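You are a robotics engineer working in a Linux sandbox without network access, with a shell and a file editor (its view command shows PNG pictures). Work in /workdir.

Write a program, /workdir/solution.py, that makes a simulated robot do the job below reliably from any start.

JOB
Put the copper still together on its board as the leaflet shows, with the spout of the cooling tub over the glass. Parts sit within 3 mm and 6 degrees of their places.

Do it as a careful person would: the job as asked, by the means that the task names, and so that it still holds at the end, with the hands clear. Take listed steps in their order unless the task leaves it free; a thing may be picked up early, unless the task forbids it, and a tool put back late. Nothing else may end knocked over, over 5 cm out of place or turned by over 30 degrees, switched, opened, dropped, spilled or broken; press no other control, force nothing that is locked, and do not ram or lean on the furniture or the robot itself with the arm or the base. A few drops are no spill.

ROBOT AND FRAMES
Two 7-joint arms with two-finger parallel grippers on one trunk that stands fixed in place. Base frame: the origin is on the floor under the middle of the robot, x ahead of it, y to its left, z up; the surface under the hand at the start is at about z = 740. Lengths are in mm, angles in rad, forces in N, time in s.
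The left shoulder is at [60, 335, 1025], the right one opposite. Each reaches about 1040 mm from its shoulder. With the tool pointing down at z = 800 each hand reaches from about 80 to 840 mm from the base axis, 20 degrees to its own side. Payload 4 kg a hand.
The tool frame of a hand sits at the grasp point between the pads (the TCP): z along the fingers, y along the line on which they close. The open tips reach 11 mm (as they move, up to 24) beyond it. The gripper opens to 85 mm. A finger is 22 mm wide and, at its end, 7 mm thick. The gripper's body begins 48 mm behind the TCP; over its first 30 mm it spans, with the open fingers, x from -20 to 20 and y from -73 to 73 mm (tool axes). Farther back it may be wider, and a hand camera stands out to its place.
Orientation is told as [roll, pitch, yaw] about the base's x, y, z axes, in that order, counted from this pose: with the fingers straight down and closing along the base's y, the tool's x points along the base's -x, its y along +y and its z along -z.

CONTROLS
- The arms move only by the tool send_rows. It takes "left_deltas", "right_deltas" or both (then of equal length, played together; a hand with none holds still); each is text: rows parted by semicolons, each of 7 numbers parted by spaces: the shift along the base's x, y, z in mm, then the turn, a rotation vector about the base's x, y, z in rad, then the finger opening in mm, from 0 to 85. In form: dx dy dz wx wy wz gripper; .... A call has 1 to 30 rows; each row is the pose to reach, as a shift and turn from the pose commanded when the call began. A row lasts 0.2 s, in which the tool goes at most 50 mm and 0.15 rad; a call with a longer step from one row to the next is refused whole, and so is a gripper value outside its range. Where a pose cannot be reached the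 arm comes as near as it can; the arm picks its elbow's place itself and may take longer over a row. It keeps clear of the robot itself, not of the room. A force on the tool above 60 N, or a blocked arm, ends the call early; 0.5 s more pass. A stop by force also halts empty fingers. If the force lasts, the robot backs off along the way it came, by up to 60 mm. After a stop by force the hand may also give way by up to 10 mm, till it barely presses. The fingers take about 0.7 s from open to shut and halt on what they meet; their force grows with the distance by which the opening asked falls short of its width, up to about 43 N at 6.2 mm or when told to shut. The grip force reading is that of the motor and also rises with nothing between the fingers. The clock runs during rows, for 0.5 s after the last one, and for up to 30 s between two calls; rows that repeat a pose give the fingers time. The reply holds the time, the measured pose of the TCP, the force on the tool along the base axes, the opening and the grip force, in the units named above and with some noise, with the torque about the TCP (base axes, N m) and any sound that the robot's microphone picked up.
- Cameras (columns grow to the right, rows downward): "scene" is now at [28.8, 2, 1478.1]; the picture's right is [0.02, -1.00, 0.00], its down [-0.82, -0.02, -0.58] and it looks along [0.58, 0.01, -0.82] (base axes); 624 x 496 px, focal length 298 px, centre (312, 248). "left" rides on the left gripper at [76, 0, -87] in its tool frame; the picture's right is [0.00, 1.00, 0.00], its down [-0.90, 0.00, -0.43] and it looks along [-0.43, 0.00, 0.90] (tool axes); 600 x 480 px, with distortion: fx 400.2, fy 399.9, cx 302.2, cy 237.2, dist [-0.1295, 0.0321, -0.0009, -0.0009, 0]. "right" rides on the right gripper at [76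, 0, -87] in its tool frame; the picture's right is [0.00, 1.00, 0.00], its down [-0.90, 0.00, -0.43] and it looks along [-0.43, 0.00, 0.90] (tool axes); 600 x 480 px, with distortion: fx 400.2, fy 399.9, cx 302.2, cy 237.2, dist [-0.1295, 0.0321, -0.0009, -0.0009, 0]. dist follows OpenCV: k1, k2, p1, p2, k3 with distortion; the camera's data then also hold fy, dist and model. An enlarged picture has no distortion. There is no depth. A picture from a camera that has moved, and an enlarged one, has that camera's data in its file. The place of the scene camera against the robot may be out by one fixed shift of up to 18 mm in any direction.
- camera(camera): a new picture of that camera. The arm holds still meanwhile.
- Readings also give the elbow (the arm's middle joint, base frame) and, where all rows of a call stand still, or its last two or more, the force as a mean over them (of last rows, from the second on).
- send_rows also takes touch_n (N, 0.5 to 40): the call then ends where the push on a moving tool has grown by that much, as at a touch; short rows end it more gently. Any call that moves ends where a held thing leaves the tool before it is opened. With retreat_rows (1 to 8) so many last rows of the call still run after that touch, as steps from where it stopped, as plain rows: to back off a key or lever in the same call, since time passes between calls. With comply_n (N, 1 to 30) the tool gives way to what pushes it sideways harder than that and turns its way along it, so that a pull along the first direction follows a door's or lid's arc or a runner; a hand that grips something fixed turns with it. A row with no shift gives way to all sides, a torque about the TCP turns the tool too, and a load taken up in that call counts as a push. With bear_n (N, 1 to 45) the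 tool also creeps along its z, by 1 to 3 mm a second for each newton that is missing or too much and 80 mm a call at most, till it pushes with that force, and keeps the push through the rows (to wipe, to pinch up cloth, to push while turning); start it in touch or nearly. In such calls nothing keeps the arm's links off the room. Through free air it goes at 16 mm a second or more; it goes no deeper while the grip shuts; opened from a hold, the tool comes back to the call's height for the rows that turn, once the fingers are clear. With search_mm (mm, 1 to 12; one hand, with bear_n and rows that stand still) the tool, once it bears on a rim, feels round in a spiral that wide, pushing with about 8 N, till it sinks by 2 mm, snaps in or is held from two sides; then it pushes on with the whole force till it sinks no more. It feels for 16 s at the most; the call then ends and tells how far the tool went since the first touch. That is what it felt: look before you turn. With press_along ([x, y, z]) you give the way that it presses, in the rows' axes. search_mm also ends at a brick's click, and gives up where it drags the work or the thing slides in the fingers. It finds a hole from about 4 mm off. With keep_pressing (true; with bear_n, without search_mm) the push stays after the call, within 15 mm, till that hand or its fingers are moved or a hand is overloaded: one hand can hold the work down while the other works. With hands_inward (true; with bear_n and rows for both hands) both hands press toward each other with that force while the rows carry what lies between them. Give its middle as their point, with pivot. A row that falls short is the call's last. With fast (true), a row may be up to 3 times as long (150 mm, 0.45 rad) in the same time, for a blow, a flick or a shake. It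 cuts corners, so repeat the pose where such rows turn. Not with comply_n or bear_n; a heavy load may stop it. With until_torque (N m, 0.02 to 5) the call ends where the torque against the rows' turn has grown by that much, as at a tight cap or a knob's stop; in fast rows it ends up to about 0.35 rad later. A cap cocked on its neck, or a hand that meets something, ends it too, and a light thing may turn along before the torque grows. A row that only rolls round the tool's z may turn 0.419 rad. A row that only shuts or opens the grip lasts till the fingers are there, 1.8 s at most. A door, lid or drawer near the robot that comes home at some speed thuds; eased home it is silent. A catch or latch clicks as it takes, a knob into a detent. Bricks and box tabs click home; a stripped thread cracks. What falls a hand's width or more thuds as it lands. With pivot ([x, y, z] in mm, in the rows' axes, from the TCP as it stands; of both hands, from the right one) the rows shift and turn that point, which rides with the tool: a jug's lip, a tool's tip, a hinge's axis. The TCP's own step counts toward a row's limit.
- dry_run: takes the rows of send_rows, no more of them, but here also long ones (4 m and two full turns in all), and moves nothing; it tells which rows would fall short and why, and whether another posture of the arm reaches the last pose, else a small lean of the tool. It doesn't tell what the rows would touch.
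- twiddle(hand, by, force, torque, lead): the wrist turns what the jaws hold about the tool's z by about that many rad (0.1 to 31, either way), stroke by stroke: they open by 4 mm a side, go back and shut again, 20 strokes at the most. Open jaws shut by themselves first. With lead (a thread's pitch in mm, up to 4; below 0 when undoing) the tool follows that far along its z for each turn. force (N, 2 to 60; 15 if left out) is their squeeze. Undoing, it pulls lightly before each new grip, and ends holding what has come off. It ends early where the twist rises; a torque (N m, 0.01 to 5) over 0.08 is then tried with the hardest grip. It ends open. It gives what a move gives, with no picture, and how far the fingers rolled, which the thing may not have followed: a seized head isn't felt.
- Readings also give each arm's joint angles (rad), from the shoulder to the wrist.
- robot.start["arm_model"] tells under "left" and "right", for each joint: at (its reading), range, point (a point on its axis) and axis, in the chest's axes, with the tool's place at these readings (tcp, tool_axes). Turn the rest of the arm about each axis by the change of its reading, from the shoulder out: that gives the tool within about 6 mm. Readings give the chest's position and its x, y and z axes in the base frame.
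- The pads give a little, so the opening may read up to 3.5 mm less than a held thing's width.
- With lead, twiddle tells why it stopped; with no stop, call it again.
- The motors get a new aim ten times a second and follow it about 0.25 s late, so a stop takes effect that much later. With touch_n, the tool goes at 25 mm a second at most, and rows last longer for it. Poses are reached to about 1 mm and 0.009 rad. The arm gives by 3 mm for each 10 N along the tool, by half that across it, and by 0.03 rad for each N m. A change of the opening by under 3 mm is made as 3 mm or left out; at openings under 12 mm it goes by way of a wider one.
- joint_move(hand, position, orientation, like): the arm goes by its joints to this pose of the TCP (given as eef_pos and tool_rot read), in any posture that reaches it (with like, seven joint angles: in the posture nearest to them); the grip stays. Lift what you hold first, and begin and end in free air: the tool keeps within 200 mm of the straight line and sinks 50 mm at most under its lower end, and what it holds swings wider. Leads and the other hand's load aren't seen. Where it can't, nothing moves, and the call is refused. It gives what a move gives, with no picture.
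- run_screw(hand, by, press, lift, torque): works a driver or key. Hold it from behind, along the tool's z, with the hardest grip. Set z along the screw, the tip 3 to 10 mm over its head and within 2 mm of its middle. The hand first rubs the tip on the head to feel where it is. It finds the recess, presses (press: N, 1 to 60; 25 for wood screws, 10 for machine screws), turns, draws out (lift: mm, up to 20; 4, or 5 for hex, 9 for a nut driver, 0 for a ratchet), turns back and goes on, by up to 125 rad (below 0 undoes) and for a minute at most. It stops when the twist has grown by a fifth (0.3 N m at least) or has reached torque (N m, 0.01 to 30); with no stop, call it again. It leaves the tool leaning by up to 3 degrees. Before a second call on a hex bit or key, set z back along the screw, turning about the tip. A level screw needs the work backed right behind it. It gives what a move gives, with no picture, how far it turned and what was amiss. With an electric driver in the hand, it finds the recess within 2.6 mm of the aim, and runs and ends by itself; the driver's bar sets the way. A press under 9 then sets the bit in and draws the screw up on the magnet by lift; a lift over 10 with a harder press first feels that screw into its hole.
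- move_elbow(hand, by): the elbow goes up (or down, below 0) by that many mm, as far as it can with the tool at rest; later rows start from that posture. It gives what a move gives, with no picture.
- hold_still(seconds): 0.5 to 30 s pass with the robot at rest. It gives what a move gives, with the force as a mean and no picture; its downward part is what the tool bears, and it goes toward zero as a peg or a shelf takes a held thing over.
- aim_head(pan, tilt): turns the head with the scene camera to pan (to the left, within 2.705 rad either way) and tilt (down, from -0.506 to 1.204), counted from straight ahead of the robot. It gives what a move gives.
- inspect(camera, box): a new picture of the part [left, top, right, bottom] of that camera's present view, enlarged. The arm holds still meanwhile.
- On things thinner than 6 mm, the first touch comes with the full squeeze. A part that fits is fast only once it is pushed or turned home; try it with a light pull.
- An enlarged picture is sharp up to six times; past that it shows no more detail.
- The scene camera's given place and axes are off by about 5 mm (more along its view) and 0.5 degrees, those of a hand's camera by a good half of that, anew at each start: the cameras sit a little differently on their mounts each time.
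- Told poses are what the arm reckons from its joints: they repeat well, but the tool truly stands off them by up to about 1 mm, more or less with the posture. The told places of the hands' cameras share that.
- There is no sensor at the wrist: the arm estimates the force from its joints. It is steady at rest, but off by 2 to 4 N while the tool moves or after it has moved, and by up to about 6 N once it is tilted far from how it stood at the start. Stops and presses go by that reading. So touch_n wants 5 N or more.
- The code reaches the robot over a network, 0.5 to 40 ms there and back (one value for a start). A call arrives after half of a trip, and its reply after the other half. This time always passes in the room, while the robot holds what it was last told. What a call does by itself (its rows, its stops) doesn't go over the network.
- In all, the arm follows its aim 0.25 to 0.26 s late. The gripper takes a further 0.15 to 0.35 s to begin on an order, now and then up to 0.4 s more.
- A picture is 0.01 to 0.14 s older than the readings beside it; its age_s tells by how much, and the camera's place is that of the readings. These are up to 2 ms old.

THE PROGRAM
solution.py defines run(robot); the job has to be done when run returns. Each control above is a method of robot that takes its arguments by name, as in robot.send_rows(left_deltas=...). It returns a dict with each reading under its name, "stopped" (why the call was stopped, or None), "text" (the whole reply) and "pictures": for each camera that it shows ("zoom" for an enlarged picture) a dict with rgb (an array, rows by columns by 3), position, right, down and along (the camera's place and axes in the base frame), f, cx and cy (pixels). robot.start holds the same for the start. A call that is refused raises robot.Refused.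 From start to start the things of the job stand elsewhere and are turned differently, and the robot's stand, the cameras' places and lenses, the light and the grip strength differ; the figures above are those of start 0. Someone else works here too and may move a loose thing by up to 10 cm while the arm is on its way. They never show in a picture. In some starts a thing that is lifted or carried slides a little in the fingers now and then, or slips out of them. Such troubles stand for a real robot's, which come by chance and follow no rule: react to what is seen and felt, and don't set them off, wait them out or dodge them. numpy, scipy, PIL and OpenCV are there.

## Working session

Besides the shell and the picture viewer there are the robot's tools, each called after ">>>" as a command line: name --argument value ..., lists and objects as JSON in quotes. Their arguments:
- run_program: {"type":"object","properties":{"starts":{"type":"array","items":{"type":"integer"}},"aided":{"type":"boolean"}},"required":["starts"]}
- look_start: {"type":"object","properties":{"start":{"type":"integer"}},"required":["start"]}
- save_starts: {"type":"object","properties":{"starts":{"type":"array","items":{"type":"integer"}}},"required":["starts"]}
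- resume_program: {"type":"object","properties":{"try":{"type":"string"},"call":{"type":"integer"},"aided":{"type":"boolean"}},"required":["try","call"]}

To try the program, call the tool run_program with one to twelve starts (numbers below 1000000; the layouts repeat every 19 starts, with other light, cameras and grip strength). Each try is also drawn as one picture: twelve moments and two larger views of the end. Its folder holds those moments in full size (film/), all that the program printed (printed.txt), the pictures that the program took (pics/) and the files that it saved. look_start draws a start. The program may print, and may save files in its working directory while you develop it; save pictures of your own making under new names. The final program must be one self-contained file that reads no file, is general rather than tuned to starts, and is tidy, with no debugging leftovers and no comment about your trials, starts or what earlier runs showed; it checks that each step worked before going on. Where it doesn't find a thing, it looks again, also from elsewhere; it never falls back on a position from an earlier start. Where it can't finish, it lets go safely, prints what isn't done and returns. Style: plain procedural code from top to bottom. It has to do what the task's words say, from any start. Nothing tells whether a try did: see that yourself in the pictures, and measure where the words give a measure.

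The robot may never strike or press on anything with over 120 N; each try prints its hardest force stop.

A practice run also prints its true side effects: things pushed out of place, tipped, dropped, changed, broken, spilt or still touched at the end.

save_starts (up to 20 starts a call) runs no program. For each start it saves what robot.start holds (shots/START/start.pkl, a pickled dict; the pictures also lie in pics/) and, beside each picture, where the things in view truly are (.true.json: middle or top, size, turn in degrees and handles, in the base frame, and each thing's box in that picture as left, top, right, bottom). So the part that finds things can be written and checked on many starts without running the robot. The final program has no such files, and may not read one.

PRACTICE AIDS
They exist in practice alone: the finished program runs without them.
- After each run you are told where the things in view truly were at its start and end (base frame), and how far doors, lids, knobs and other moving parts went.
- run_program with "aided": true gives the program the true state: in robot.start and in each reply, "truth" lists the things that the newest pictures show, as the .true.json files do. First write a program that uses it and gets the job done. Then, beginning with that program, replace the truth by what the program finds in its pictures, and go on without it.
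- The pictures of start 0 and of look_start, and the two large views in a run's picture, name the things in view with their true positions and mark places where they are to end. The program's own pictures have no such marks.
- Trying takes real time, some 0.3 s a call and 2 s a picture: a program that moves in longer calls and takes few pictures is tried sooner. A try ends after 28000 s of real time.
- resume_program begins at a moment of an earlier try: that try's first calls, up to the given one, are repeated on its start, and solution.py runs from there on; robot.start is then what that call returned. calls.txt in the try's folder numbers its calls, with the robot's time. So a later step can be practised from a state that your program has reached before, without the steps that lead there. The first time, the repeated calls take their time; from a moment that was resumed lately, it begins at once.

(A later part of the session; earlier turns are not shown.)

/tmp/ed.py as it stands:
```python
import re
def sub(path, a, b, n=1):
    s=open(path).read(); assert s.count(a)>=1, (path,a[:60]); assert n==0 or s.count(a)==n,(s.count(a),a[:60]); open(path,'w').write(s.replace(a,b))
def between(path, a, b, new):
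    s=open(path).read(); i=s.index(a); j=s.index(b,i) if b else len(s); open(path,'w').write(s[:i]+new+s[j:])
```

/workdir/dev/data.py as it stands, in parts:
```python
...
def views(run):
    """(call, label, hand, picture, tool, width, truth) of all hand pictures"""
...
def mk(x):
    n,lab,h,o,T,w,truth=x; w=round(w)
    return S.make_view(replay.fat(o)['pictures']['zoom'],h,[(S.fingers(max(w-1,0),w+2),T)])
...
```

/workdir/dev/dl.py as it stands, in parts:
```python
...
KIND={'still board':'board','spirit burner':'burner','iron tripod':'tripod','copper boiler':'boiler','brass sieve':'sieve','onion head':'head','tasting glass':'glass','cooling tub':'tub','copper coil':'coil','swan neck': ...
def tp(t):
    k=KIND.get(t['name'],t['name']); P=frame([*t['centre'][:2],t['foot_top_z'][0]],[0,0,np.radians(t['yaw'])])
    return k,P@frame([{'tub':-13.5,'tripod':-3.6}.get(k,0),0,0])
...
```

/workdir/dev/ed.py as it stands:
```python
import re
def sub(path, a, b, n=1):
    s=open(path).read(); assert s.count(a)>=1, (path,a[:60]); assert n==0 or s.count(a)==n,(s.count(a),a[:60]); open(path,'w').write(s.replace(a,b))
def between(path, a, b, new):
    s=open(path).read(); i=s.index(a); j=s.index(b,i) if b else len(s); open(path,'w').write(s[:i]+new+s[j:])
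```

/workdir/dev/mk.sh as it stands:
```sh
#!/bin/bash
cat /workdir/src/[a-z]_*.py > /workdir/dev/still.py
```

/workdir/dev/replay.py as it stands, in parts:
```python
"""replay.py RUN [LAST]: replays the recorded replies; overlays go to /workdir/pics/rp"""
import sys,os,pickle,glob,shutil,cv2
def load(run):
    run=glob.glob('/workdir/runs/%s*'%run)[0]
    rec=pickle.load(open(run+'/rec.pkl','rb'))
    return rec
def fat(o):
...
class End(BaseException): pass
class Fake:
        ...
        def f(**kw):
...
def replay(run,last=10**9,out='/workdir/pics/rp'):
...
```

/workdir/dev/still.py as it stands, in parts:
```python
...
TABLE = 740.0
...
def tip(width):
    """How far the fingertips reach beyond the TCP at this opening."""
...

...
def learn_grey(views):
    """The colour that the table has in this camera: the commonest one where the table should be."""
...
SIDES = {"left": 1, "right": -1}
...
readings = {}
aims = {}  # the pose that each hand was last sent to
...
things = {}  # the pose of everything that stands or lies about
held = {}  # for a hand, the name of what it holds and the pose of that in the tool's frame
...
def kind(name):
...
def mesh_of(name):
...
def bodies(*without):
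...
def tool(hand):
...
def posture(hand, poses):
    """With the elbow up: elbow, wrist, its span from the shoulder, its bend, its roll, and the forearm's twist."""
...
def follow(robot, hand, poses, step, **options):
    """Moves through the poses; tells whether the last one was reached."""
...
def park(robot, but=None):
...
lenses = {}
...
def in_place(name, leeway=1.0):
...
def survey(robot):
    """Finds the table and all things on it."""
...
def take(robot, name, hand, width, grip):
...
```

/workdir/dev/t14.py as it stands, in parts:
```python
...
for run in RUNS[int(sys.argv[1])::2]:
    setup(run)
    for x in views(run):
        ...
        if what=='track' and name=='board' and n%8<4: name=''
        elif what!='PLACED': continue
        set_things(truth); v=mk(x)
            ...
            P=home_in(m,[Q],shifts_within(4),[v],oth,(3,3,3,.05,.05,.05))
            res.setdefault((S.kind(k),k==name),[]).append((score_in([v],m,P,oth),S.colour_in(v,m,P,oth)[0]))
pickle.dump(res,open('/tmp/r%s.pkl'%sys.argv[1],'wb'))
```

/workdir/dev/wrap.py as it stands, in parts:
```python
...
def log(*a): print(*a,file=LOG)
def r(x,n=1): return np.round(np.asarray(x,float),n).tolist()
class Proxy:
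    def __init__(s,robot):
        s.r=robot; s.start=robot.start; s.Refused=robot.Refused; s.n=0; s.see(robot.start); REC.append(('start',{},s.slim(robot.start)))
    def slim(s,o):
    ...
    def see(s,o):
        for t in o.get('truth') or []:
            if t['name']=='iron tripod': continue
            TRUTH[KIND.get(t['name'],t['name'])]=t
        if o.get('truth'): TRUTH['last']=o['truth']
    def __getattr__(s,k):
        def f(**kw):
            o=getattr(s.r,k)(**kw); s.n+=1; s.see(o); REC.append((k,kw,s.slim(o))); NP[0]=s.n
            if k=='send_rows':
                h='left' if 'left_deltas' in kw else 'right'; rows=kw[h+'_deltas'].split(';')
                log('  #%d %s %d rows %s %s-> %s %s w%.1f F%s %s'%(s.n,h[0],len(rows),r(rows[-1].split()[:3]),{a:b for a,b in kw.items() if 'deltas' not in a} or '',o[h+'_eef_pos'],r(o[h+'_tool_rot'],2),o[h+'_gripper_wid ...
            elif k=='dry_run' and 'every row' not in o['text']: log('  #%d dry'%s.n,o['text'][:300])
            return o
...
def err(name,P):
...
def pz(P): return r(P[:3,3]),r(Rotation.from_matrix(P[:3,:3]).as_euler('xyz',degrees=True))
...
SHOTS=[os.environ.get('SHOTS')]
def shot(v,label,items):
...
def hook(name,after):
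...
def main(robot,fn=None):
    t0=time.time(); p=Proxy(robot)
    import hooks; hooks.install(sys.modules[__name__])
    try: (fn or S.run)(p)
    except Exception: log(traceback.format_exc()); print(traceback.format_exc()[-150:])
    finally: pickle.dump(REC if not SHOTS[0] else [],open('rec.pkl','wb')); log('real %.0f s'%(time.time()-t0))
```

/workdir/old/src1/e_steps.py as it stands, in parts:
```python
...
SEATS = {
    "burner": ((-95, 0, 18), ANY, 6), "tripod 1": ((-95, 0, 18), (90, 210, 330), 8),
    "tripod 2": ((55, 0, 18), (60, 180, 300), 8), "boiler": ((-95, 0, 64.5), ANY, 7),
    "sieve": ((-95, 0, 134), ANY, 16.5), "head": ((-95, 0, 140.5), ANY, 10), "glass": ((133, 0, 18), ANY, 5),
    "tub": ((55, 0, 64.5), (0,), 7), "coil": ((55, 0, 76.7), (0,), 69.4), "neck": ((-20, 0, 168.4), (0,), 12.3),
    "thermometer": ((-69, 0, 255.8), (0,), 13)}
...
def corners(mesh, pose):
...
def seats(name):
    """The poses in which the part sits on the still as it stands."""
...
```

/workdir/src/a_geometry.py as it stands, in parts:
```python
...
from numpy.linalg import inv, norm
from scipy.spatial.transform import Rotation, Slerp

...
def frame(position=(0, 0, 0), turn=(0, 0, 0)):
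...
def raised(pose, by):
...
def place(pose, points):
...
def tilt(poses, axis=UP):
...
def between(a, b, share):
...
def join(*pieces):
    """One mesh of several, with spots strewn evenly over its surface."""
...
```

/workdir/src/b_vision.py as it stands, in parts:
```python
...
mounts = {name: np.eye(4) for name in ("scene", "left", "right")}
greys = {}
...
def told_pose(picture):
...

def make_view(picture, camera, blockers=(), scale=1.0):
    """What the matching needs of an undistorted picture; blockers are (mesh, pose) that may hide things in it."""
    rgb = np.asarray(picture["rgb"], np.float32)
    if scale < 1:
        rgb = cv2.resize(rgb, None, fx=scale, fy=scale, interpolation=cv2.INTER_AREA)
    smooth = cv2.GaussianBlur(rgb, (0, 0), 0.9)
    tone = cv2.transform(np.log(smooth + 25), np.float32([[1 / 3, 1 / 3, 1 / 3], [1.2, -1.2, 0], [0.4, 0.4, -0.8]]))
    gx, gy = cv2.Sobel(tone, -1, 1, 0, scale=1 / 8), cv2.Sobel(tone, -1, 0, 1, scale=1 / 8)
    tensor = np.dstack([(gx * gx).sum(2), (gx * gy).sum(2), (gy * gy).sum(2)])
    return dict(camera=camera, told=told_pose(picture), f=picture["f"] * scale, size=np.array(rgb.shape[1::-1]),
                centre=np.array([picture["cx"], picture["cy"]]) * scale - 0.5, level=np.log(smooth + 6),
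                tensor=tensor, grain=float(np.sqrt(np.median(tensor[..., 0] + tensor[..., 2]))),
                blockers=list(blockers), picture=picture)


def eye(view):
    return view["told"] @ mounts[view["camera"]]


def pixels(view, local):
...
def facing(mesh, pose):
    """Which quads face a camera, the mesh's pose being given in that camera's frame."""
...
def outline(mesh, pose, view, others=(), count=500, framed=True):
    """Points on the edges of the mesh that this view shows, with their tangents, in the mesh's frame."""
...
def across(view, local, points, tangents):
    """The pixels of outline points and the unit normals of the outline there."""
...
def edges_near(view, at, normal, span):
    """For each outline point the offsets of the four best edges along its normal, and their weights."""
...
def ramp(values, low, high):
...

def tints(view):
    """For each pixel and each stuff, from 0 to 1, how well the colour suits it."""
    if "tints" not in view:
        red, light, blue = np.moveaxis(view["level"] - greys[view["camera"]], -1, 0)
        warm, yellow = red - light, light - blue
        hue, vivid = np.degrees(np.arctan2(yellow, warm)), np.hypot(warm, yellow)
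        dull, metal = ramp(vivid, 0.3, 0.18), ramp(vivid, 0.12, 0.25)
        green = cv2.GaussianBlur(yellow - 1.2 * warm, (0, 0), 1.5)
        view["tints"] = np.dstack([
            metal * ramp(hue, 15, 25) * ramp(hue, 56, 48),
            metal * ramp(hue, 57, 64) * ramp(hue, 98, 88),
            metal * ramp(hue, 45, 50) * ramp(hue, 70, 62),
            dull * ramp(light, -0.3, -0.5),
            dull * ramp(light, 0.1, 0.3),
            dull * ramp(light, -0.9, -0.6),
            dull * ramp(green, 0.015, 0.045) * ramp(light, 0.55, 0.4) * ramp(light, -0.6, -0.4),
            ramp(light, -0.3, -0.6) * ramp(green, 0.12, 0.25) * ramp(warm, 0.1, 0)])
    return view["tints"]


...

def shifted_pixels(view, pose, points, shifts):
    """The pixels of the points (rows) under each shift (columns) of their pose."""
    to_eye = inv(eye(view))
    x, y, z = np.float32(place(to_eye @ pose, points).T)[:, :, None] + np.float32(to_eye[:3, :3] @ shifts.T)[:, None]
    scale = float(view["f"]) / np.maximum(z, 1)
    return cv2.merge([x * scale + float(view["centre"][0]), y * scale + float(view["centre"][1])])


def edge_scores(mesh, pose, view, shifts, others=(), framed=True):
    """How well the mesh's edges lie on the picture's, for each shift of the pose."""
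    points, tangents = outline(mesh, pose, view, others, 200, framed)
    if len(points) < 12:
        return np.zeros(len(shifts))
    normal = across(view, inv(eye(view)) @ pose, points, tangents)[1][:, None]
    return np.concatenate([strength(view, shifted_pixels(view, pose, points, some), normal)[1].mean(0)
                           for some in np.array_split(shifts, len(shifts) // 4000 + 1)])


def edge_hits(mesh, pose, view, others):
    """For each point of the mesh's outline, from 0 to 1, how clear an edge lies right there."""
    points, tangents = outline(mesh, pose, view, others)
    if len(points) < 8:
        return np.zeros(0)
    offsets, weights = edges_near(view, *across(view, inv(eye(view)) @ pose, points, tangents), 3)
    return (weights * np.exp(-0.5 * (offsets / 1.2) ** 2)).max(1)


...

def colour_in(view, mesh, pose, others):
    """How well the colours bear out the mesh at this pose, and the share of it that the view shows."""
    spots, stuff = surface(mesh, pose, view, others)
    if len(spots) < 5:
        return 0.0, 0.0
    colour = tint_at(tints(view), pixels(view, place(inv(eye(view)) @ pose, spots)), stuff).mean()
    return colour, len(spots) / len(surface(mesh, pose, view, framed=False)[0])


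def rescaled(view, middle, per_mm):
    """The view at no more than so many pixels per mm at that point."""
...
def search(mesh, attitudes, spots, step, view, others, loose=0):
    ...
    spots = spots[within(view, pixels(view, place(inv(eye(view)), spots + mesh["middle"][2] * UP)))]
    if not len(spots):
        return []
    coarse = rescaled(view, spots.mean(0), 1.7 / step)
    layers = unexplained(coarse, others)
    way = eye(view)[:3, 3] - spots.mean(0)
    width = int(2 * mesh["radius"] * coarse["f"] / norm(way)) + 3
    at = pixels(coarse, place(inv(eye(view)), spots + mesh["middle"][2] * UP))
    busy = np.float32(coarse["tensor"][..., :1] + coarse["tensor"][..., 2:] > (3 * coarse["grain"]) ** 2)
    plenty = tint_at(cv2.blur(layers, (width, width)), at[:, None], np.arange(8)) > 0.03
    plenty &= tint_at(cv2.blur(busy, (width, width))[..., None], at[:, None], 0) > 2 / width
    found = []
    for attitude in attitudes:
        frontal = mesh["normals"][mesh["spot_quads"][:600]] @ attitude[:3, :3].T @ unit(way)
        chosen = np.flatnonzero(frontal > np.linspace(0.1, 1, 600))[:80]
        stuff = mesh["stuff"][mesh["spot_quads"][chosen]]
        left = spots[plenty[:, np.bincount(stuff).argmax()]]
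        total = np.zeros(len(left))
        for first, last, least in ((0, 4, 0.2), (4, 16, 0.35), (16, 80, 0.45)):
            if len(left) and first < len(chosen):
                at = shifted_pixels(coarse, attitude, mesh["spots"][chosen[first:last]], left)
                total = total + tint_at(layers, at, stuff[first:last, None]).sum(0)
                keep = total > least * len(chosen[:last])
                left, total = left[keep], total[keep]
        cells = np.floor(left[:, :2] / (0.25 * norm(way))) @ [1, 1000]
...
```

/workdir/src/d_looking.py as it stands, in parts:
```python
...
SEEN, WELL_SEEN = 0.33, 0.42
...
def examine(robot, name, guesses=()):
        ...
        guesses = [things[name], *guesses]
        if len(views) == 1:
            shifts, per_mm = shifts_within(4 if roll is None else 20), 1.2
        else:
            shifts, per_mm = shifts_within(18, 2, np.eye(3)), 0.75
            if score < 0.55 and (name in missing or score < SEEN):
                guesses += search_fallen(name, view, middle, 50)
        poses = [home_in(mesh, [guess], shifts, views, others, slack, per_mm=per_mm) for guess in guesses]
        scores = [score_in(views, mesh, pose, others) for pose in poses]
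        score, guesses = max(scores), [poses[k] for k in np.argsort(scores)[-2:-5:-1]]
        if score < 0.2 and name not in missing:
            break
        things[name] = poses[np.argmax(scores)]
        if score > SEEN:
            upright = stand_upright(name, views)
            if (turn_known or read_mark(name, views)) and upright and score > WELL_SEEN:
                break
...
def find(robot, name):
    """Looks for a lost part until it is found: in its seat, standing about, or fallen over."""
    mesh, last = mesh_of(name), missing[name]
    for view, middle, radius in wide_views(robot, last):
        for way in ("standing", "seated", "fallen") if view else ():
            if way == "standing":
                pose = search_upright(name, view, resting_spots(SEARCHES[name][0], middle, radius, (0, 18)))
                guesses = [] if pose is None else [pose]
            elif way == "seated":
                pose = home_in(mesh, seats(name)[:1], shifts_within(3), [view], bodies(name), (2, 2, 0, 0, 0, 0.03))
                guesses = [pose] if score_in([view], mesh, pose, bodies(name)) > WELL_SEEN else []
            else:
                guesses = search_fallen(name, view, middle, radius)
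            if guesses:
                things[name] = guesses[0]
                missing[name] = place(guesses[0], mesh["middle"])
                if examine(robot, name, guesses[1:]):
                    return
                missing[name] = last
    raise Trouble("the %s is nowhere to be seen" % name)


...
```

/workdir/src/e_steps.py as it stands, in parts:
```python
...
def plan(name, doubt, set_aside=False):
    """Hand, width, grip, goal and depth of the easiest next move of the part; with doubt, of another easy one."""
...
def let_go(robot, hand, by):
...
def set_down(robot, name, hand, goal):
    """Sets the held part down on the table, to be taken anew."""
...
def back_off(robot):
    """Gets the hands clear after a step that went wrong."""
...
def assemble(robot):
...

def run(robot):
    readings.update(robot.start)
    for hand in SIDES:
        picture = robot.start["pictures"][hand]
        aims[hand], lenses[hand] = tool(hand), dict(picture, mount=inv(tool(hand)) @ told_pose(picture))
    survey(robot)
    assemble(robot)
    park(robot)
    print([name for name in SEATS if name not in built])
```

```bash
cd /workdir/dev && cat >> data.py <<'EOF'
def greys_of(run):
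    xs=[x for x in views(run) if x[1]==('track','board')]
    for h in SIDES: S.learn_grey([mk(x) for x in xs if x[2]==h])
EOF
sed -i 's/^    setup(run)$/    setup(run); greys_of(run)/' t14.py; cat > t14b.py <<'EOF'
import pickle,numpy as np
a,b=[pickle.load(open('/tmp/r%d.pkl'%k,'rb')) for k in (0,1)]
for k in sorted(a):
    v=np.array(a[k]+b.get(k,[])); print(k,len(v),'edges',np.percentile(v[:,0],[0,50,100]).round(2),'colour',np.percentile(v[:,1],[0,50,100]).round(2))
EOF
export OMP_NUM_THREADS=1; (python3 t14.py 0 & python3 t14.py 1; wait); python3 t14b.py
```

```text
Traceback (most recent call last):
  File "/workdir/dev/t14.py", line 13, in <module>
    m=S.mesh_of(k); Q=S.seats(k)[0]; oth=[b for b in S.bodies() if not(k==name and b[0] is m and gap(b[1],Q)[0]<10)]
                      ~~~~~~~^^^
  File "/workdir/dev/still.py", line 949, in seats
    return turned(things["board"] @ frame(SEATS[name][0]), degrees or SEATS[name][1] or EVERY_TURN)
                                          ~~~~~^^^^^^
KeyError: 'tripod'
Traceback (most recent call last):
  File "/workdir/dev/t14.py", line 13, in <module>
    m=S.mesh_of(k); Q=S.seats(k)[0]; oth=[b for b in S.bodies() if not(k==name and b[0] is m and gap(b[1],Q)[0]<10)]
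                      ~~~~~~~^^^
  File "/workdir/dev/still.py", line 949, in seats
    return turned(things["board"] @ frame(SEATS[name][0]), degrees or SEATS[name][1] or EVERY_TURN)
                                          ~~~~~^^^^^^
KeyError: 'tripod'
Traceback (most recent call last):
  File "/workdir/dev/t14b.py", line 2, in <module>
    a,b=[pickle.load(open('/tmp/r%d.pkl'%k,'rb')) for k in (0,1)]
                     ~~~~^^^^^^^^^^^^^^^^^^^^^^^
FileNotFoundError: [Errno 2] No such file or directory: '/tmp/r0.pkl'
```

```bash
cd /workdir/dev && sed -i "s/^        elif what!='PLACED': continue/        elif what!='PLACED' or name=='tripod': continue/" t14.py; export OMP_NUM_THREADS=1; (python3 t14.py 0 & python3 t14.py 1; wait); python3 t14b.py
```

```text
('boiler', True) 9 edges [0.67 0.71 0.73] colour [0.77 0.79 0.83]
('burner', False) 40 edges [0.29 0.4  0.73] colour [0.02 0.23 0.3 ]
('burner', True) 10 edges [0.68 0.7  0.73] colour [0.87 0.91 0.98]
('coil', False) 7 edges [0.06 0.08 0.16] colour [0.4  0.81 0.91]
('coil', True) 7 edges [0.46 0.49 0.56] colour [0.53 0.73 0.88]
('glass', False) 40 edges [0.   0.15 0.52] colour [0.   0.   0.29]
('glass', True) 7 edges [0.71 0.74 0.78] colour [0.17 0.32 0.51]
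('head', False) 17 edges [0.14 0.21 0.28] colour [0.24 0.37 0.58]
('head', True) 7 edges [0.7  0.77 0.78] colour [0.95 0.99 1.  ]
('neck', False) 7 edges [0.18 0.27 0.44] colour [0.26 0.34 0.76]
('neck', True) 6 edges [0.61 0.65 0.68] colour [0.88 0.95 0.97]
('sieve', False) 9 edges [0.22 0.27 0.34] colour [0. 0. 0.]
('sieve', True) 8 edges [0.58 0.66 0.7 ] colour [0.77 0.87 0.87]
('thermometer', False) 6 edges [0.13 0.18 0.25] colour [0.   0.02 0.19]
('thermometer', True) 6 edges [0.58 0.72 0.74] colour [0.85 0.87 0.89]
('tripod', False) 90 edges [0.06 0.11 0.19] colour [0.   0.   0.07]
('tub', True) 7 edges [0.66 0.73 0.76] colour [0.57 0.81 0.93]
```

```bash
cd /workdir/dev && cat > /tmp/e4.py <<'EOF'
import sys; sys.path.insert(0,'/workdir/dev')
from ed import *
B='/workdir/src/b_vision.py'; D='/workdir/src/d_looking.py'
between(B,'def edge_hits(','def colour_in(','''def near_outlines(view, at, bodies):
    """Which of these pixels lie close to the outline of one of the bodies."""
    lines = [np.full((1, 2), -99.0)]
    for k, (mesh, pose) in enumerate(bodies):
        points = outline(mesh, pose, view, bodies[:k] + bodies[k + 1:], 1500)[0]
        lines.append(pixels(view, place(inv(eye(view)) @ pose, points)))
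    return KDTree(np.vstack(lines)).query(at)[0] < 4


def score_in(views, mesh, pose, others, per_mm=2.5, strict=False):
    """From 0 to 1, how well the edges in the views bear out the mesh at this pose.

    A strict score leaves out the edges that the other things would make there anyway.
    """
    total, count = 0.0, 10
    for view in views:
        view = rescaled(view, place(pose, mesh["middle"]), per_mm)
        points, tangents = outline(mesh, pose, view, others)
        if len(points) >= 8:
            at, normal = across(view, inv(eye(view)) @ pose, points, tangents)
            offsets, weights = edges_near(view, at, normal, 3)
            hits = (weights * np.exp(-0.5 * (offsets / 1.2) ** 2)).max(1)
            hits = hits[~near_outlines(view, at, others)] if strict else hits
            total, count = total + hits.sum(), count + len(hits)
    return total / count


''')
sub('/workdir/src/a_geometry.py','from scipy.spatial.transform','from scipy.spatial import KDTree\nfrom scipy.spatial.transform')
sub(D,'scores = [score_in(views, mesh, pose, others) for pose in poses]','scores = [score_in(views, mesh, pose, others, strict=True) for pose in poses]')
sub(D,'score_in([view], mesh, pose, bodies(name)) > WELL_SEEN','score_in([view], mesh, pose, bodies(name), strict=True) > SEEN')
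EOF
python3 /tmp/e4.py; ./mk.sh; sed -i 's/score_in(\[v\],m,P,oth)/score_in([v],m,P,oth,strict=True)/' t14.py; export OMP_NUM_THREADS=1; time (python3 t14.py 0 & python3 t14.py 1; wait); python3 t14b.py
```

```text
('boiler', True) 9 edges [0.67 0.69 0.72] colour [0.77 0.79 0.83]
('burner', False) 40 edges [0.   0.06 0.2 ] colour [0.02 0.23 0.3 ]
('burner', True) 10 edges [0.62 0.72 0.77] colour [0.87 0.91 0.98]
('coil', False) 7 edges [0.02 0.04 0.11] colour [0.4  0.81 0.91]
('coil', True) 7 edges [0.46 0.47 0.55] colour [0.53 0.73 0.88]
('glass', False) 40 edges [0.   0.03 0.45] colour [0.   0.   0.29]
('glass', True) 7 edges [0.69 0.73 0.78] colour [0.17 0.32 0.51]
('head', False) 17 edges [0.   0.01 0.05] colour [0.24 0.37 0.58]
('head', True) 7 edges [0.7  0.79 0.81] colour [0.95 0.99 1.  ]
('neck', False) 7 edges [0.01 0.09 0.12] colour [0.26 0.34 0.76]
('neck', True) 6 edges [0.63 0.67 0.71] colour [0.88 0.95 0.97]
('sieve', False) 9 edges [0.01 0.05 0.15] colour [0. 0. 0.]
('sieve', True) 8 edges [0.6  0.62 0.71] colour [0.77 0.87 0.87]
('thermometer', False) 6 edges [0.02 0.08 0.1 ] colour [0.   0.02 0.19]
('thermometer', True) 6 edges [0.53 0.71 0.74] colour [0.85 0.87 0.89]
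('tripod', False) 90 edges [0.01 0.04 0.12] colour [0.   0.   0.07]
('tub', True) 7 edges [0.69 0.77 0.81] colour [0.57 0.81 0.93]
real	0m23.978s
user	0m39.541s
sys	0m0.458s
```

```bash
cd /workdir/dev && cat > /tmp/e5.py <<'EOF'
import sys; sys.path.insert(0,'/workdir/dev')
from ed import *
E='/workdir/src/e_steps.py'
sub('/workdir/src/b_vision.py','total, count = 0.0, 10','total, count = 0.0, 30 if strict else 10')
between(E,'def run(robot):',None,'''def clear_hands(robot):
    """Sets down what is still held and takes the hands away."""
    for doubt in range(5):
        try:
            for hand, (name, _) in list(held.items()):
                if doubt < 3:
                    set_down(robot, name, hand, plan(name, doubt, set_aside=True)[3])
                else:
                    follow(robot, hand, raised(aims[hand], TABLE - aims[hand][2, 3]), 5, touch_n=7)
                    let_go(robot, hand, 24)
            if doubt or len(built) < len(SEATS):
                back_off(robot)
            park(robot)
            return
        except (Trouble, robot.Refused) as trouble:
            print("Trying again:", trouble)
    print("The hands could not be taken away.")


def run(robot):
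    readings.update(robot.start)
    for hand in SIDES:
        picture = robot.start["pictures"][hand]
        aims[hand], lenses[hand] = tool(hand), dict(picture, mount=inv(tool(hand)) @ told_pose(picture))
    for _ in range(3):
        try:
            survey(robot)
        except (Trouble, robot.Refused) as trouble:
            print("Trying again:", trouble)
        else:
            assemble(robot)
            break
    clear_hands(robot)
    undone = [name for name in SEATS if name not in built or not in_place(name, 1.15)]
    print("Not in place: " + ", ".join(undone) if undone else "The still is put together.")
''')
EOF
python3 /tmp/e5.py; ./mk.sh
cat > hooks.py <<'EOF'
import numpy as np,os,json,time,resource
from numpy.linalg import inv,norm
def install(W):
    S=W.S; log=W.log; r=W.r; last={'views':[]}
    def N(): return '#%d'%W.NP[0]
    def sc(o,vs,m,*a,**k):
        last['s']=o
        if k.get('strict'): last.setdefault('strict',[]).append(round(o,2))
        if last.get('marks') is not None: last['marks'].append(o)
    W.hook('score_in',sc)
    def truth(n,P):
        c=[t for t in W.TRUTH.get('last',[]) if W.KIND.get(t['name'],t['name'])==S.kind(n)]
        if not c: return None
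        p=S.corners(S.mesh_of(n),P); mid=(p.min(0)+p.max(0))/2
        t=min(c,key=lambda t:norm(mid-t['centre']))
        if abs(t['tilt'])<3: return W.err(n,P)
        return 'TILT %s/%.0f mid'%(t['tilt'],np.degrees(S.tilt(P))),r(S.place(P,S.mesh_of(n)['middle'])-t['centre'])
    def tr(o,n,v,*a,**k):
        log(N(),'track',n,v['camera'],o,'%.2f'%last['s'],W.pz(S.things[n]),truth(n,S.things[n])); W.shot(v,'track '+n,[(S.mesh_of(n),S.things[n])])
    W.hook('track',tr)
    def se(o,m,att,sp,st,v,*a,**k):
        last['q']=o[0][0] if o else 0
        if k.get('loose'):
            log(N(),'fallen',v['camera'],[(round(s,2),r(P[:3,3],0),round(np.degrees(S.tilt(P)))) for s,P in o[:3]],'%.0fs'%(time.process_time()-last.get('t',0)))
            W.shot(v,'fallen',[(m,P) for s,P in o[:1]])
    W.hook('search',se)
    W.hook('resting_spots',lambda *a,**k:last.update(t=time.process_time()))
    W.hook('search_upright',lambda o,n,v,*a,**k:log(N(),'seek',n,v['camera'],o is not None,'%.2f'%last['q'],W.pz(o) if o is not None else ''))
    W.hook('calibrate',lambda o,*a:log('mounts',{k:W.pz(m) for k,m in S.mounts.items()},'board',W.pz(S.things['board'])))
    def pa(o,*a):
        log('  #%d pause'%W.NP[0],*[(S.readings[h+'_eef_pos'],S.readings[h+'_gripper_width'],S.readings[h+'_wrist_force']) for h in S.SIDES if abs(S.readings[h+'_eef_pos'][1])<690])
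    W.hook('pause',pa)
    def hv(o,*a,**k):
        last['v']=o
        if last.get('ex') is not None: last['ex'].append(o)
    W.hook('hand_view',hv)
    def around(name,before,after):
        f=getattr(S,name)
        def g(*a,**k):
            st=before(*a,**k); out='EXC'
            try: out=f(*a,**k); return out
            finally: after(out,st,*a,**k)
        setattr(S,name,g)
    def ex(o,st,robot,n,*a):
        P=S.things.get(n); vs=last.pop('ex')
        log(N(),'examine',n,o,len(vs),'views',last.pop('strict',[]),*([W.pz(P),truth(n,P),'off',W.pz(inv(S.seats(n)[0])@P) if S.in_place(n,6) else ''] if P is not None else []))
        for k,v in enumerate(vs): W.shot(v,'examine%d %s'%(k,n),[(S.mesh_of(n),P)] if P is not None else [])
    around('examine',lambda *a:last.update(ex=[],strict=[]),ex)
    def mk(o,st,n,vs):
        s=np.array(last.pop('marks'))
        if len(s):
            d=np.arange(len(s)); b=s.argmax(); log('   mark',n,o,'%.2f/%.2f'%(s[b],s[np.abs((d-b+len(s)/2)%len(s)-len(s)/2)>12].max()),truth(n,S.things[n]))
    around('read_mark',lambda *a:last.update(marks=[]),mk)
    def pl(o,t0,n,doubt,**k):
        if o=='EXC': return
        hand,width,grip,goal,depth=o; T=S.things[n]@grip if n in S.things else S.tool(hand); G=goal@grip; a,b=S.posture(hand,T),S.posture(hand,G)
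        log(N(),'PLAN',n,doubt,hand,width,'depth',depth,'tipz %.1f'%S.place(grip,(0,0,S.tip(width)))[2],'lean',r([S.tilt(T,-S.UP),S.tilt(G,-S.UP)],2),'span/bend/roll/twist',[r([a[j],b[j]],1 if j>2 else 0) for j in (2,3,4,5)],W.pz(goal) if not depth else '','%.1fs'%(time.process_time()-t0))
    around('plan',lambda *a,**k:time.process_time(),pl)
    def lih(o,st,robot,hand):
        if hand not in S.held: return
        n,P=S.held[hand]; d=P@inv(st); P=S.tool(hand)@P
        log(N(),'inhand',n,'%.2f'%last['s'],'change',W.pz(d),truth(n,P)); W.shot(last['v'],'inhand '+n,[(S.mesh_of(n),P)])
    around('look_in_hand',lambda robot,hand:S.held[hand][1],lih)
    def ts(o,b,v,*a):
        log(N(),'still','%.2f'%last['s'],'change',W.pz(inv(b)@S.things['board']),W.err('board',S.things['board']))
        W.shot(v,'still',[(S.mesh_of(n),S.things[n]) for n in ['board']+S.built]+[(S.mesh_of(n),S.tool(h)@p) for h,(n,p) in S.held.items()])
    around('track_still',lambda *a:S.things['board'],ts)
    def rv(o,st,*a): log(N(),'review',o,r(last.pop('marks'),2))
    around('review',lambda *a:last.update(marks=[]),rv)
    W.hook('put_in',lambda o,robot,n,*a:log(N(),'PUT',n))
    def pr(*a):
        log(N(),'PRINT',*a)
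    S.print=pr
    W.hook('survey',lambda *a:log('rss',resource.getrusage(0).ru_maxrss//1000))
    def verdict(*a):
        T=W.TRUTH; out=[]
        if 'board' not in T: return
        B=W.tp(T['board'])[1]; bad=[]
        for n in S.SEATS:
            c=T.get('tripods',[]) if S.kind(n)=='tripod' else [T[n]] if n in T else []
            if not c: bad.append(n); continue
            Q=B@S.frame(S.SEATS[n][0]); t=min(c,key=lambda t:norm(W.tp(t)[1][:3,3]-Q[:3,3])); D=inv(Q)@W.tp(t)[1]
            yaw=np.degrees(np.arctan2(D[1,0],D[0,0])); e=min([abs((yaw-a+180)%360-180) for a in S.SEATS[n][1]] or [0])
            out.append('%s %.1f/%.0f'%(n[:4],norm(D[:3,3]),max(e,t['tilt'])))
            if norm(D[:3,3])>3 or max(e,t['tilt'])>6: bad.append(n)
        msg='VERDICT %s %s rss %d t %.0f'%('BAD '+str(bad) if bad else 'ok',' '.join(out),resource.getrusage(0).ru_maxrss//1000,S.readings['time']); log(msg); print(msg[:80])
    W.hook('run',verdict)
    if os.path.exists('/workdir/dev/mode.py'):
        import mode; mode.install(W,around)
EOF
python3 - <<'EOF'
import sys; sys.path.insert(0,'/workdir/dev')
from ed import *
sub('/workdir/dev/wrap.py',"        if o.get('truth'): TRUTH['last']=o['truth']","""        if o.get('truth'): TRUTH['last']=o['truth']
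        c=[t for t in o.get('truth') or [] if t['name']=='iron tripod']
        if len(c)==2: TRUTH['tripods']=c""")
sub('/workdir/dev/wrap.py',"REC.append((k,kw,s.slim(o))); NP[0]=s.n","pickle.dump((k,kw,s.slim(o)),s.f); s.f.flush(); NP[0]=s.n")
sub('/workdir/dev/wrap.py',"REC.append(('start',{},s.slim(robot.start)))","s.f=open('/dev/null' if SHOTS[0] else 'rec.pkl','wb'); pickle.dump(('start',{},s.slim(robot.start)),s.f)")
sub('/workdir/dev/wrap.py',"pickle.dump(REC if not SHOTS[0] else [],open('rec.pkl','wb')); ","")
sub('/workdir/dev/replay.py',"""    rec=pickle.load(open(run+'/rec.pkl','rb'))
""","""    f=open(run+'/rec.pkl','rb'); rec=pickle.load(f)
    if isinstance(rec,tuple):
        rec=[rec]
        try:
            while True: rec.append(pickle.load(f))
        except (EOFError,pickle.UnpicklingError): pass
""")
EOF
cat > t15.py <<'EOF'
import replay,tracemalloc,sys
tracemalloc.start()
W=replay.replay('017_start45',19)
print(tracemalloc.get_traced_memory())
EOF
OMP_NUM_THREADS=1 python3 t15.py; grep -v '^  #' /workdir/pics/rp/log.txt | cut -c1-150 | tail -25
```

```text
end at 20: send_rows
(28111303, 460970699)
#18 seek board scene True 0.63 ([441.2, -111.7, 740.0], [0.0, -0.0, 89.3])
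#18 seek leaflet scene True 0.57 ([743.6, 283.5, 740.0], [0.0, 0.0, -94.2])
#18 seek bottle 1 scene True 0.27 ([877.6, -515.9, 740.0], [0.0, -0.0, 0.5])
#18 seek bottle 2 scene True 0.30 ([831.0, -616.7, 740.0], [-0.0, 0.0, -0.6])
#18 seek pipe rest scene True 0.55 ([301.7, -12.0, 740.0], [0.0, 0.0, -98.4])
#18 seek thermometer rest scene True 0.60 ([321.7, -251.6, 740.0], [0.0, 0.0, 89.8])
#18 seek tub scene True 0.64 ([713.8, -420.3, 740.0], [0.0, 0.0, 0.6])
#18 seek boiler scene True 0.65 ([541.9, 242.1, 740.0], [0.0, 0.0, -0.1])
#18 seek coil scene True 0.58 ([601.7, -117.0, 740.0], [0.0, 0.0, 1.5])
#18 seek head scene True 0.71 ([594.0, 8.4, 740.0], [0.0, 0.0, -0.1])
#18 seek neck scene True 0.68 ([301.7, -12.0, 748.0], [-0.0, -0.0, -98.4])
#18 seek tripod 1 scene True 0.69 ([365.9, 251.5, 740.0], [0.0, 0.0, 24.5])
#18 seek tripod 2 scene True 0.66 ([397.6, -389.2, 740.0], [0.0, -0.0, 86.3])
#18 seek burner scene True 0.69 ([392.9, 369.7, 740.0], [-0.0, -0.0, 0.0])
#18 seek sieve scene True 0.67 ([446.8, 126.4, 740.0], [0.0, -0.0, 0.0])
#18 seek thermometer scene True 0.59 ([307.3, -353.8, 740.0], [0.0, 0.0, -0.7])
#18 seek glass scene True 0.52 ([433.8, -518.4, 740.0], [-0.0, -0.0, 0.0])
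real 22 s
```

```bash
cd /workdir/dev && cat > /tmp/e6.py <<'EOF'
import sys; sys.path.insert(0,'/workdir/dev')
from ed import *
B='/workdir/src/b_vision.py'
between(B,'def make_view(','def eye(','''def slopes(smooth):
    """The products xx, xy and yy of the picture's slopes, summed over its brightness and its colours."""
    tensor = np.zeros_like(smooth)
    for mix in ((1 / 3, 1 / 3, 1 / 3), (1.2, -1.2, 0), (0.4, 0.4, -0.8)):
        tone = cv2.transform(np.log(smooth + 25), np.float32([mix]))
        gx, gy = cv2.Sobel(tone, -1, 1, 0, scale=1 / 8), cv2.Sobel(tone, -1, 0, 1, scale=1 / 8)
        for k, (a, b) in enumerate(((gx, gx), (gx, gy), (gy, gy))):
            tensor[..., k] += a * b
    return tensor


def make_view(picture, camera, blockers=(), scale=1.0):
    """What the matching needs of an undistorted picture; blockers are (mesh, pose) that may hide things in it."""
    rgb = np.asarray(picture["rgb"], np.float32)
    if scale < 1:
        rgb = cv2.resize(rgb, None, fx=scale, fy=scale, interpolation=cv2.INTER_AREA)
    rgb = cv2.GaussianBlur(rgb, (0, 0), 0.9)
    tensor = slopes(rgb)
    return dict(camera=camera, told=told_pose(picture), f=picture["f"] * scale, size=np.array(rgb.shape[1::-1]),
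                centre=np.array([picture["cx"], picture["cy"]]) * scale - 0.5, level=np.log(rgb + 6),
                tensor=tensor, grain=float(np.sqrt(np.median(tensor[..., 0] + tensor[..., 2]))),
                blockers=list(blockers), picture=picture)


''')
between(B,'def tints(','def shifted_pixels(','''def suits(level):
    """For each stuff and each pixel, from 0 to 255, how well these colours, taken against the table's, suit it."""
    red, light, blue = np.moveaxis(level, -1, 0)
    warm, yellow = red - light, light - blue
    hue, vivid = np.degrees(np.arctan2(yellow, warm)), np.hypot(warm, yellow)
    dull, metal = 255 * ramp(vivid, 0.3, 0.18), 255 * ramp(vivid, 0.12, 0.25)
    green = cv2.GaussianBlur(yellow - 1.2 * warm, (0, 0), 1.5)
    return np.uint8([
        metal * ramp(hue, 15, 25) * ramp(hue, 56, 48),
        metal * ramp(hue, 57, 64) * ramp(hue, 98, 88),
        metal * ramp(hue, 45, 50) * ramp(hue, 70, 62),
        dull * ramp(light, -0.3, -0.5),
        dull * ramp(light, 0.1, 0.3),
        dull * ramp(light, -0.9, -0.6),
        dull * ramp(green, 0.015, 0.045) * ramp(light, 0.55, 0.4) * ramp(light, -0.6, -0.4),
        255 * ramp(light, -0.3, -0.6) * ramp(green, 0.12, 0.25) * ramp(warm, 0.1, 0)])


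def tints(view):
    if "tints" not in view:
        view["tints"] = np.hstack([suits(band - greys[view["camera"]]) for band in np.array_split(view["level"], 4)])
    return view["tints"]


def unexplained(view, others):
    """The tints without those that the known things account for."""
    layers = tints(view).copy()
    for mesh, pose in others:
        local = inv(eye(view)) @ pose
        corner = place(local, mesh["points"])[mesh["quads"]]
        keep = facing(mesh, local) & (corner[..., 2].min(1) > 20)
        for quad, stuff in zip(np.round(pixels(view, corner[keep])).astype(np.int32), mesh["stuff"][keep]):
            cv2.fillConvexPoly(layers[stuff], quad, 0)
    return layers


def tint_at(layers, at, stuff):
    _, height, width = layers.shape
    x, y = (at[..., 0] + 0.5).astype(np.int32), (at[..., 1] + 0.5).astype(np.int32)
    inside = (x >= 0) & (x < width) & (y >= 0) & (y < height)
    return layers.take(((stuff * height + y) * width + x) * inside) * inside / np.float32(255)


''')
between(B,'    busy = np.float32(','    found = []','''    busy = np.uint8(255) * (coarse["tensor"][..., 0] + coarse["tensor"][..., 2] > (3 * coarse["grain"]) ** 2)
    shares = np.array([cv2.blur(layer, (width, width)) for layer in (*layers, busy)])
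    plenty = [(tint_at(shares, at, stuff) > 0.03) & (tint_at(shares, at, 8) > 2 / width) for stuff in range(8)]
''')
sub(B,'plenty[:, np.bincount(stuff).argmax()]','plenty[np.bincount(stuff).argmax()]')
sub(B,'len(shifts) // 4000 + 1','len(shifts) // 2000 + 1')
EOF
python3 /tmp/e6.py; ./mk.sh; OMP_NUM_THREADS=1 python3 t15.py; grep -v '^  #' /workdir/pics/rp/log.txt | cut -c1-150 | tail -5
```

```text
end at 20: send_rows
(28112996, 255749429)
#18 seek burner scene True 0.69 ([392.9, 369.7, 740.0], [-0.0, -0.0, 0.0])
#18 seek sieve scene True 0.67 ([446.8, 126.4, 740.0], [0.0, -0.0, 0.0])
#18 seek thermometer scene True 0.59 ([307.3, -353.8, 740.0], [0.0, 0.0, -0.7])
#18 seek glass scene True 0.52 ([433.8, -518.4, 740.0], [-0.0, -0.0, 0.0])
real 18 s
```

>>> run_program --starts '[40,43,49,52,53,54]' --aided true

```text
start 40: the program ran to its end; ended at 547 s after 472 calls; force stops 0; side effects: none; picture: runs/018_start40/film.png
truly, at the start (base frame, mm): still board middle [398.0, -42.0, 753.0], turned -88.0 degrees; spirit burner middle [253.0, 379.0, 758.0], turned 116.0 degrees; iron tripod middle [332.0, 236.0, 767.0], turned 157.0 degrees; iron tripod middle [290.0, -399.0, 767.0], turned -97.0 degrees; copper boiler middle [470.0, 412.0, 783.0], turned 129.0 degrees; brass sieve middle [254.0, 94.0, 759.0], turned 17.0 degrees; onion head middle [509.0, 238.0, 777.0], turned 14.0 degrees; tasting glass middle [607.0, -363.0, 762.0], turned -131.0 degrees; cooling tub middle [468.0, -327.0, 781.0], turned 11.0 degrees; copper coil middle [603.0, -81.0, 792.0], turned 121.0 degrees; swan neck middle [256.0, -74.0, 799.0], turned -90.0 degrees; dial thermometer middle [393.0, -558.0, 754.0], turned 51.0 degrees; cider bottle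 middle [830.0, -470.0, 890.0], turned -133.0 degrees; cider bottle middle [800.0, -580.0, 890.0], turned -129.0 degrees; thermometer rest middle [280.0, -210.0, 749.0], turned -90.0 degrees; pipe rest middle [256.0, -74.0, 768.0], turned -90.0 degrees
truly, at the end (base frame, mm): still board middle [398.0, -42.0, 753.0], turned -88.0 degrees; iron tripod middle [392.0, 56.0, 785.0], turned 123.0 degrees; iron tripod middle [403.0, -99.0, 785.0], turned -28.0 degrees; copper boiler middle [393.0, 54.0, 847.0], turned 77.0 degrees; onion head middle [393.0, 53.0, 917.0], turned -14.0 degrees; tasting glass middle [402.0, -175.0, 780.0], turned -98.0 degrees; cooling tub middle [400.0, -111.0, 845.0], turned -87.0 degrees; copper coil middle [400.0, -97.0, 868.0], turned -83.0 degrees; swan neck middle [397.0, -22.0, 957.0], turned -88.0 degrees; dial thermometer middle [395.0, 27.0, 1009.0], turned -87.0 degrees
VERDICT ok burn 1.3/0 trip 0.7/1 trip 0.4/0 boil 2.1/0 siev 2.0/0 head 1.8/0 gla

start 43: the program ran to its end; ended at 580 s after 487 calls; force stops 0; side effects: none; picture: runs/018_start43/film.png
truly, at the start (base frame, mm): still board middle [472.0, 80.0, 753.0], turned -89.0 degrees; spirit burner middle [329.0, 342.0, 758.0], turned 4.0 degrees; iron tripod middle [297.0, 508.0, 767.0], turned -148.0 degrees; iron tripod middle [422.0, -235.0, 767.0], turned -127.0 degrees; copper boiler middle [603.0, 409.0, 783.0], turned 173.0 degrees; brass sieve middle [350.0, 267.0, 759.0], turned -121.0 degrees; onion head middle [619.0, 188.0, 777.0], turned -54.0 degrees; tasting glass middle [303.0, -184.0, 762.0], turned 153.0 degrees; cooling tub middle [627.0, -328.0, 781.0], turned -147.0 degrees; copper coil middle [620.0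, -146.0, 792.0], turned -60.0 degrees; swan neck middle [314.0, 79.0, 799.0], turned -97.0 degrees; dial thermometer middle [590.0, 47.0, 754.0], turned -78.0 degrees; pipe rest middle [314.0, 79.0, 768.0], turned -97.0 degrees; thermometer rest middle [330.0, -60.0, 749.0], turned -90.0 degrees; leaflet middle [826.0, 339.0, 873.0], turned -96.0 degrees; cider bottle middle [850.0, -430.0, 890.0], turned -129.0 degrees
truly, at the end (base frame, mm): still board middle [472.0, 80.0, 753.0], turned -89.0 degrees; iron tripod middle [468.0, 178.0, 785.0], turned 122.0 degrees; iron tripod middle [471.0, 23.0, 785.0], turned -148.0 degrees; copper boiler middle [469.0, 174.0, 847.0], turned 149.0 degrees; brass sieve middle [470.0, 174.0, 892.0], turned -135.0 degrees; onion head middle [470.0, 174.0, 917.0], turned -67.0 degrees; tasting glass middle [476.0, -53.0, 780.0], turned 169.0 degrees; cooling tub middle [473.0, 12.0, 845.0], turned -89.0 degrees; copper coil middle [473.0, 25.0, 868.0], turned -111.0 degrees; swan neck middle [472.0, 99.0, 957.0], turned -88.0 degrees; dial thermometer middle [470.0, 149.0, 1009.0], turned -91.0 degrees
VERDICT BAD ['coil'] burn 0.3/0 trip 0.4/1 trip 1.1/1 boil 1.7/0 siev 1.4/0 head

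start 49: the program ran to its end; ended at 632 s after 535 calls; force stops 0; side effects: none; picture: runs/018_start49/film.png
truly, at the start (base frame, mm): still board middle [412.0, -16.0, 753.0], turned -89.0 degrees; spirit burner middle [342.0, 413.0, 758.0], turned 75.0 degrees; iron tripod middle [274.0, 238.0, 767.0], turned 83.0 degrees; iron tripod middle [419.0, -345.0, 767.0], turned -88.0 degrees; copper boiler middle [450.0, 400.0, 783.0], turned 180.0 degrees; brass sieve middle [272.0, 98.0, 759.0], turned 152.0 degrees; onion head middle [548.0, 81.0, 777.0], turned -113.0 degrees; tasting glass middle [398.0, -571.0, 762.0], turned -15.0 degrees; cooling tub middle [611.0, -366.0, 781.0], turned -16.0 degrees; copper coil middle [599.0, -88.0, 792.0], turned -52.0 degrees; swan neck middle [287.0, -55.0, 799.0], turned -85.0 degrees; dial thermometer middle [504.0, -290.0, 754.0], turned 167.0 degrees; leaflet middle [753.0, 263.0, 873.0], turned -91.0 degrees; cider bottle middle [830.0, -470.0, 890.0], turned -133.0 degrees; thermometer rest middle [280.0, -210.0, 749.0], turned -90.0 degrees; pipe rest middle [287.0, -55.0, 768.0], turned -85.0 degrees
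truly, at the end (base frame, mm): still board middle [412.0, -16.0, 753.0], turned -89.0 degrees; iron tripod middle [408.0, 82.0, 785.0], turned 121.0 degrees; iron tripod middle [417.0, -73.0, 785.0], turned -29.0 degrees; copper boiler middle [410.0, 78.0, 847.0], turned 137.0 degrees; onion head middle [411.0, 78.0, 917.0], turned -98.0 degrees; tasting glass middle [415.0, -148.0, 780.0], turned 45.0 degrees; cooling tub middle [413.0, -86.0, 845.0], turned -89.0 degrees; copper coil middle [414.0, -72.0, 868.0], turned -97.0 degrees; swan neck middle [412.0, 3.0, 957.0], turned -88.0 degrees; dial thermometer middle [411.0, 52.0, 1009.0], turned -88.0 degrees
VERDICT BAD ['coil'] burn 1.0/0 trip 0.5/0 trip 0.9/0 boil 1.2/0 siev 1.2/0 head

start 52: the program ran to its end; ended at 620 s after 505 calls; force stops 0; side effects: none; picture: runs/018_start52/film.png
truly, at the start (base frame, mm): still board middle [430.0, -65.0, 753.0], turned 91.0 degrees; spirit burner middle [569.0, 95.0, 758.0], turned -64.0 degrees; iron tripod middle [344.0, 216.0, 767.0], turned -105.0 degrees; iron tripod middle [311.0, -412.0, 767.0], turned 136.0 degrees; copper boiler middle [444.0, 376.0, 783.0], turned -89.0 degrees; brass sieve middle [230.0, 163.0, 759.0], turned 14.0 degrees; onion head middle [489.0, 188.0, 777.0], turned -71.0 degrees; tasting glass middle [513.0, -325.0, 762.0], turned 77.0 degrees; cooling tub middle [351.0, -606.0, 781.0], turned 78.0 degrees; copper coil middle [642.0, -237.0, 792.0], turned 117.0 degrees; swan neck middle [269.0, -52.0, 799.0], turned -82.0 degrees; dial thermometer middle [242.0, -193.0, 754.0], turned -104.0 degrees; cider bottle middle [830.0, -520.0, 890.0], turned -133.0 degrees; cider bottle middle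 [800.0, -630.0, 890.0], turned -129.0 degrees; pipe rest middle [269.0, -52.0, 768.0], turned -82.0 degrees; leaflet middle [755.0, 238.0, 873.0], turned -91.0 degrees
truly, at the end (base frame, mm): still board middle [430.0, -65.0, 753.0], turned 91.0 degrees; spirit burner middle [433.0, -160.0, 776.0], turned -77.0 degrees; iron tripod middle [429.0, -13.0, 785.0], turned -88.0 degrees; iron tripod middle [430.0, -160.0, 785.0], turned -179.0 degrees; copper boiler middle [433.0, -159.0, 847.0], turned -149.0 degrees; onion head middle [432.0, -160.0, 917.0], turned -101.0 degrees; tasting glass middle [427.0, 69.0, 780.0], turned 124.0 degrees; cooling tub middle [428.0, 4.0, 845.0], turned 91.0 degrees; copper coil middle [429.0, -10.0, 868.0], turned 84.0 degrees; swan neck middle [431.0, -86.0, 957.0], turned 91.0 degrees; dial thermometer middle [431.0, -135.0, 1009.0], turned 90.0 degrees
VERDICT BAD ['coil'] burn 1.3/0 trip 1.9/0 trip 0.6/1 boil 1.7/0 siev 1.9/0 head

start 53: the program ran to its end; ended at 672 s after 561 calls; force stops 0; side effects: none; picture: runs/018_start53/film.png
truly, at the start (base frame, mm): still board middle [548.0, 24.0, 753.0], turned -172.0 degrees; spirit burner middle [497.0, 599.0, 758.0], turned -37.0 degrees; iron tripod middle [413.0, 381.0, 767.0], turned 108.0 degrees; iron tripod middle [333.0, -229.0, 767.0], turned 43.0 degrees; copper boiler middle [604.0, 465.0, 783.0], turned -89.0 degrees; brass sieve middle [324.0, 254.0, 759.0], turned -101.0 degrees; onion head middle [619.0, 300.0, 777.0], turned 129.0 degrees; tasting glass middle [448.0, -286.0, 762.0], turned 72.0 degrees; cooling tub middle [620.0, -369.0, 781.0], turned 72.0 degrees; copper coil middle [644.0, -144.0, 792.0],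 turned 155.0 degrees; swan neck middle [291.0, 83.0, 799.0], turned -90.0 degrees; dial thermometer middle [543.0, 187.0, 754.0], turned -100.0 degrees; thermometer rest middle [330.0, -60.0, 749.0], turned -90.0 degrees; leaflet middle [811.0, 413.0, 873.0], turned -96.0 degrees; pipe rest middle [291.0, 83.0, 768.0], turned -90.0 degrees; cider bottle middle [880.0, -320.0, 890.0], turned -133.0 degrees
truly, at the end (base frame, mm): still board middle [548.0, 24.0, 753.0], turned -172.0 degrees; spirit burner middle [643.0, 38.0, 776.0], turned -92.0 degrees; iron tripod middle [645.0, 40.0, 785.0], turned 39.0 degrees; iron tripod middle [491.0, 18.0, 785.0], turned 128.0 degrees; copper boiler middle [643.0, 37.0, 847.0], turned -128.0 degrees; onion head middle [643.0, 38.0, 917.0], turned 108.0 degrees; tasting glass middle [417.0, 5.0, 780.0], turned 110.0 degrees; cooling tub middle [481.0, 14.0, 845.0], turned -172.0 degrees; copper coil middle [494.0, 15.0, 868.0], turned -176.0 degrees; swan neck middle [569.0, 26.0, 957.0], turned -171.0 degrees; dial thermometer middle [617.0, 34.0, 1009.0], turned -172.0 degrees
VERDICT ok burn 1.2/0 trip 0.5/1 trip 1.2/0 boil 1.1/0 siev 1.6/0 head 1.3/0 gla

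start 54: the program ran to its end; ended at 1074 s after 721 calls; force stops 0; side effects: none; picture: runs/018_start54/film.png
truly, at the start (base frame, mm): still board middle [456.0, -124.0, 753.0], turned -94.0 degrees; spirit burner middle [348.0, 283.0, 758.0], turned -10.0 degrees; iron tripod middle [319.0, 169.0, 767.0], turned 128.0 degrees; iron tripod middle [387.0, -426.0, 767.0], turned -116.0 degrees; copper boiler middle [546.0, 344.0, 783.0], turned -27.0 degrees; brass sieve middle [490.0, 133.0, 759.0], turned -165.0 degrees; onion head middle [622.0, -149.0, 777.0], turned -145.0 degrees; tasting glass middle [583.0, -546.0, 762.0], turned -117.0 degrees; cooling tub middle [577.0, -439.0, 781.0], turned -175.0 degrees; copper coil middle [625.0, -281.0, 792.0], turned 4.0 degrees; swan neck middle [259.0, -38.0, 799.0], turned -84.0 degrees; dial thermometer middle [269.0, -341.0, 754.0], turned -51.0 degrees; pipe rest middle [259.0, -38.0, 768.0], turned -84.0 degrees; thermometer rest middle [280.0, -260.0, 749.0], turned -90.0 degrees
truly, at the end (base frame, mm): still board middle [456.0, -124.0, 753.0], turned -94.0 degrees; spirit burner middle [463.0, -29.0, 776.0], turned -43.0 degrees; iron tripod middle [460.0, -33.0, 785.0], turned -124.0 degrees; iron tripod middle [455.0, -181.0, 785.0], turned -34.0 degrees; copper boiler middle [463.0, -31.0, 847.0], turned -75.0 degrees; brass sieve middle [463.0, -31.0, 892.0], turned 176.0 degrees; onion head middle [463.0, -30.0, 917.0], turned -110.0 degrees; tasting glass middle [447.0, -256.0, 780.0], turned -92.0 degrees; cooling tub middle [452.0, -192.0, 845.0], turned -93.0 degrees; copper coil middle [452.0, -179.0, 868.0], turned -104.0 degrees; swan neck middle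 [457.0, -105.0, 957.0], turned -94.0 degrees; dial thermometer middle [461.0, -56.0, 1009.0], turned -95.0 degrees
VERDICT BAD ['coil'] burn 0.4/0 trip 1.0/0 trip 0.2/0 boil 1.9/0 siev 2.1/0 head
```

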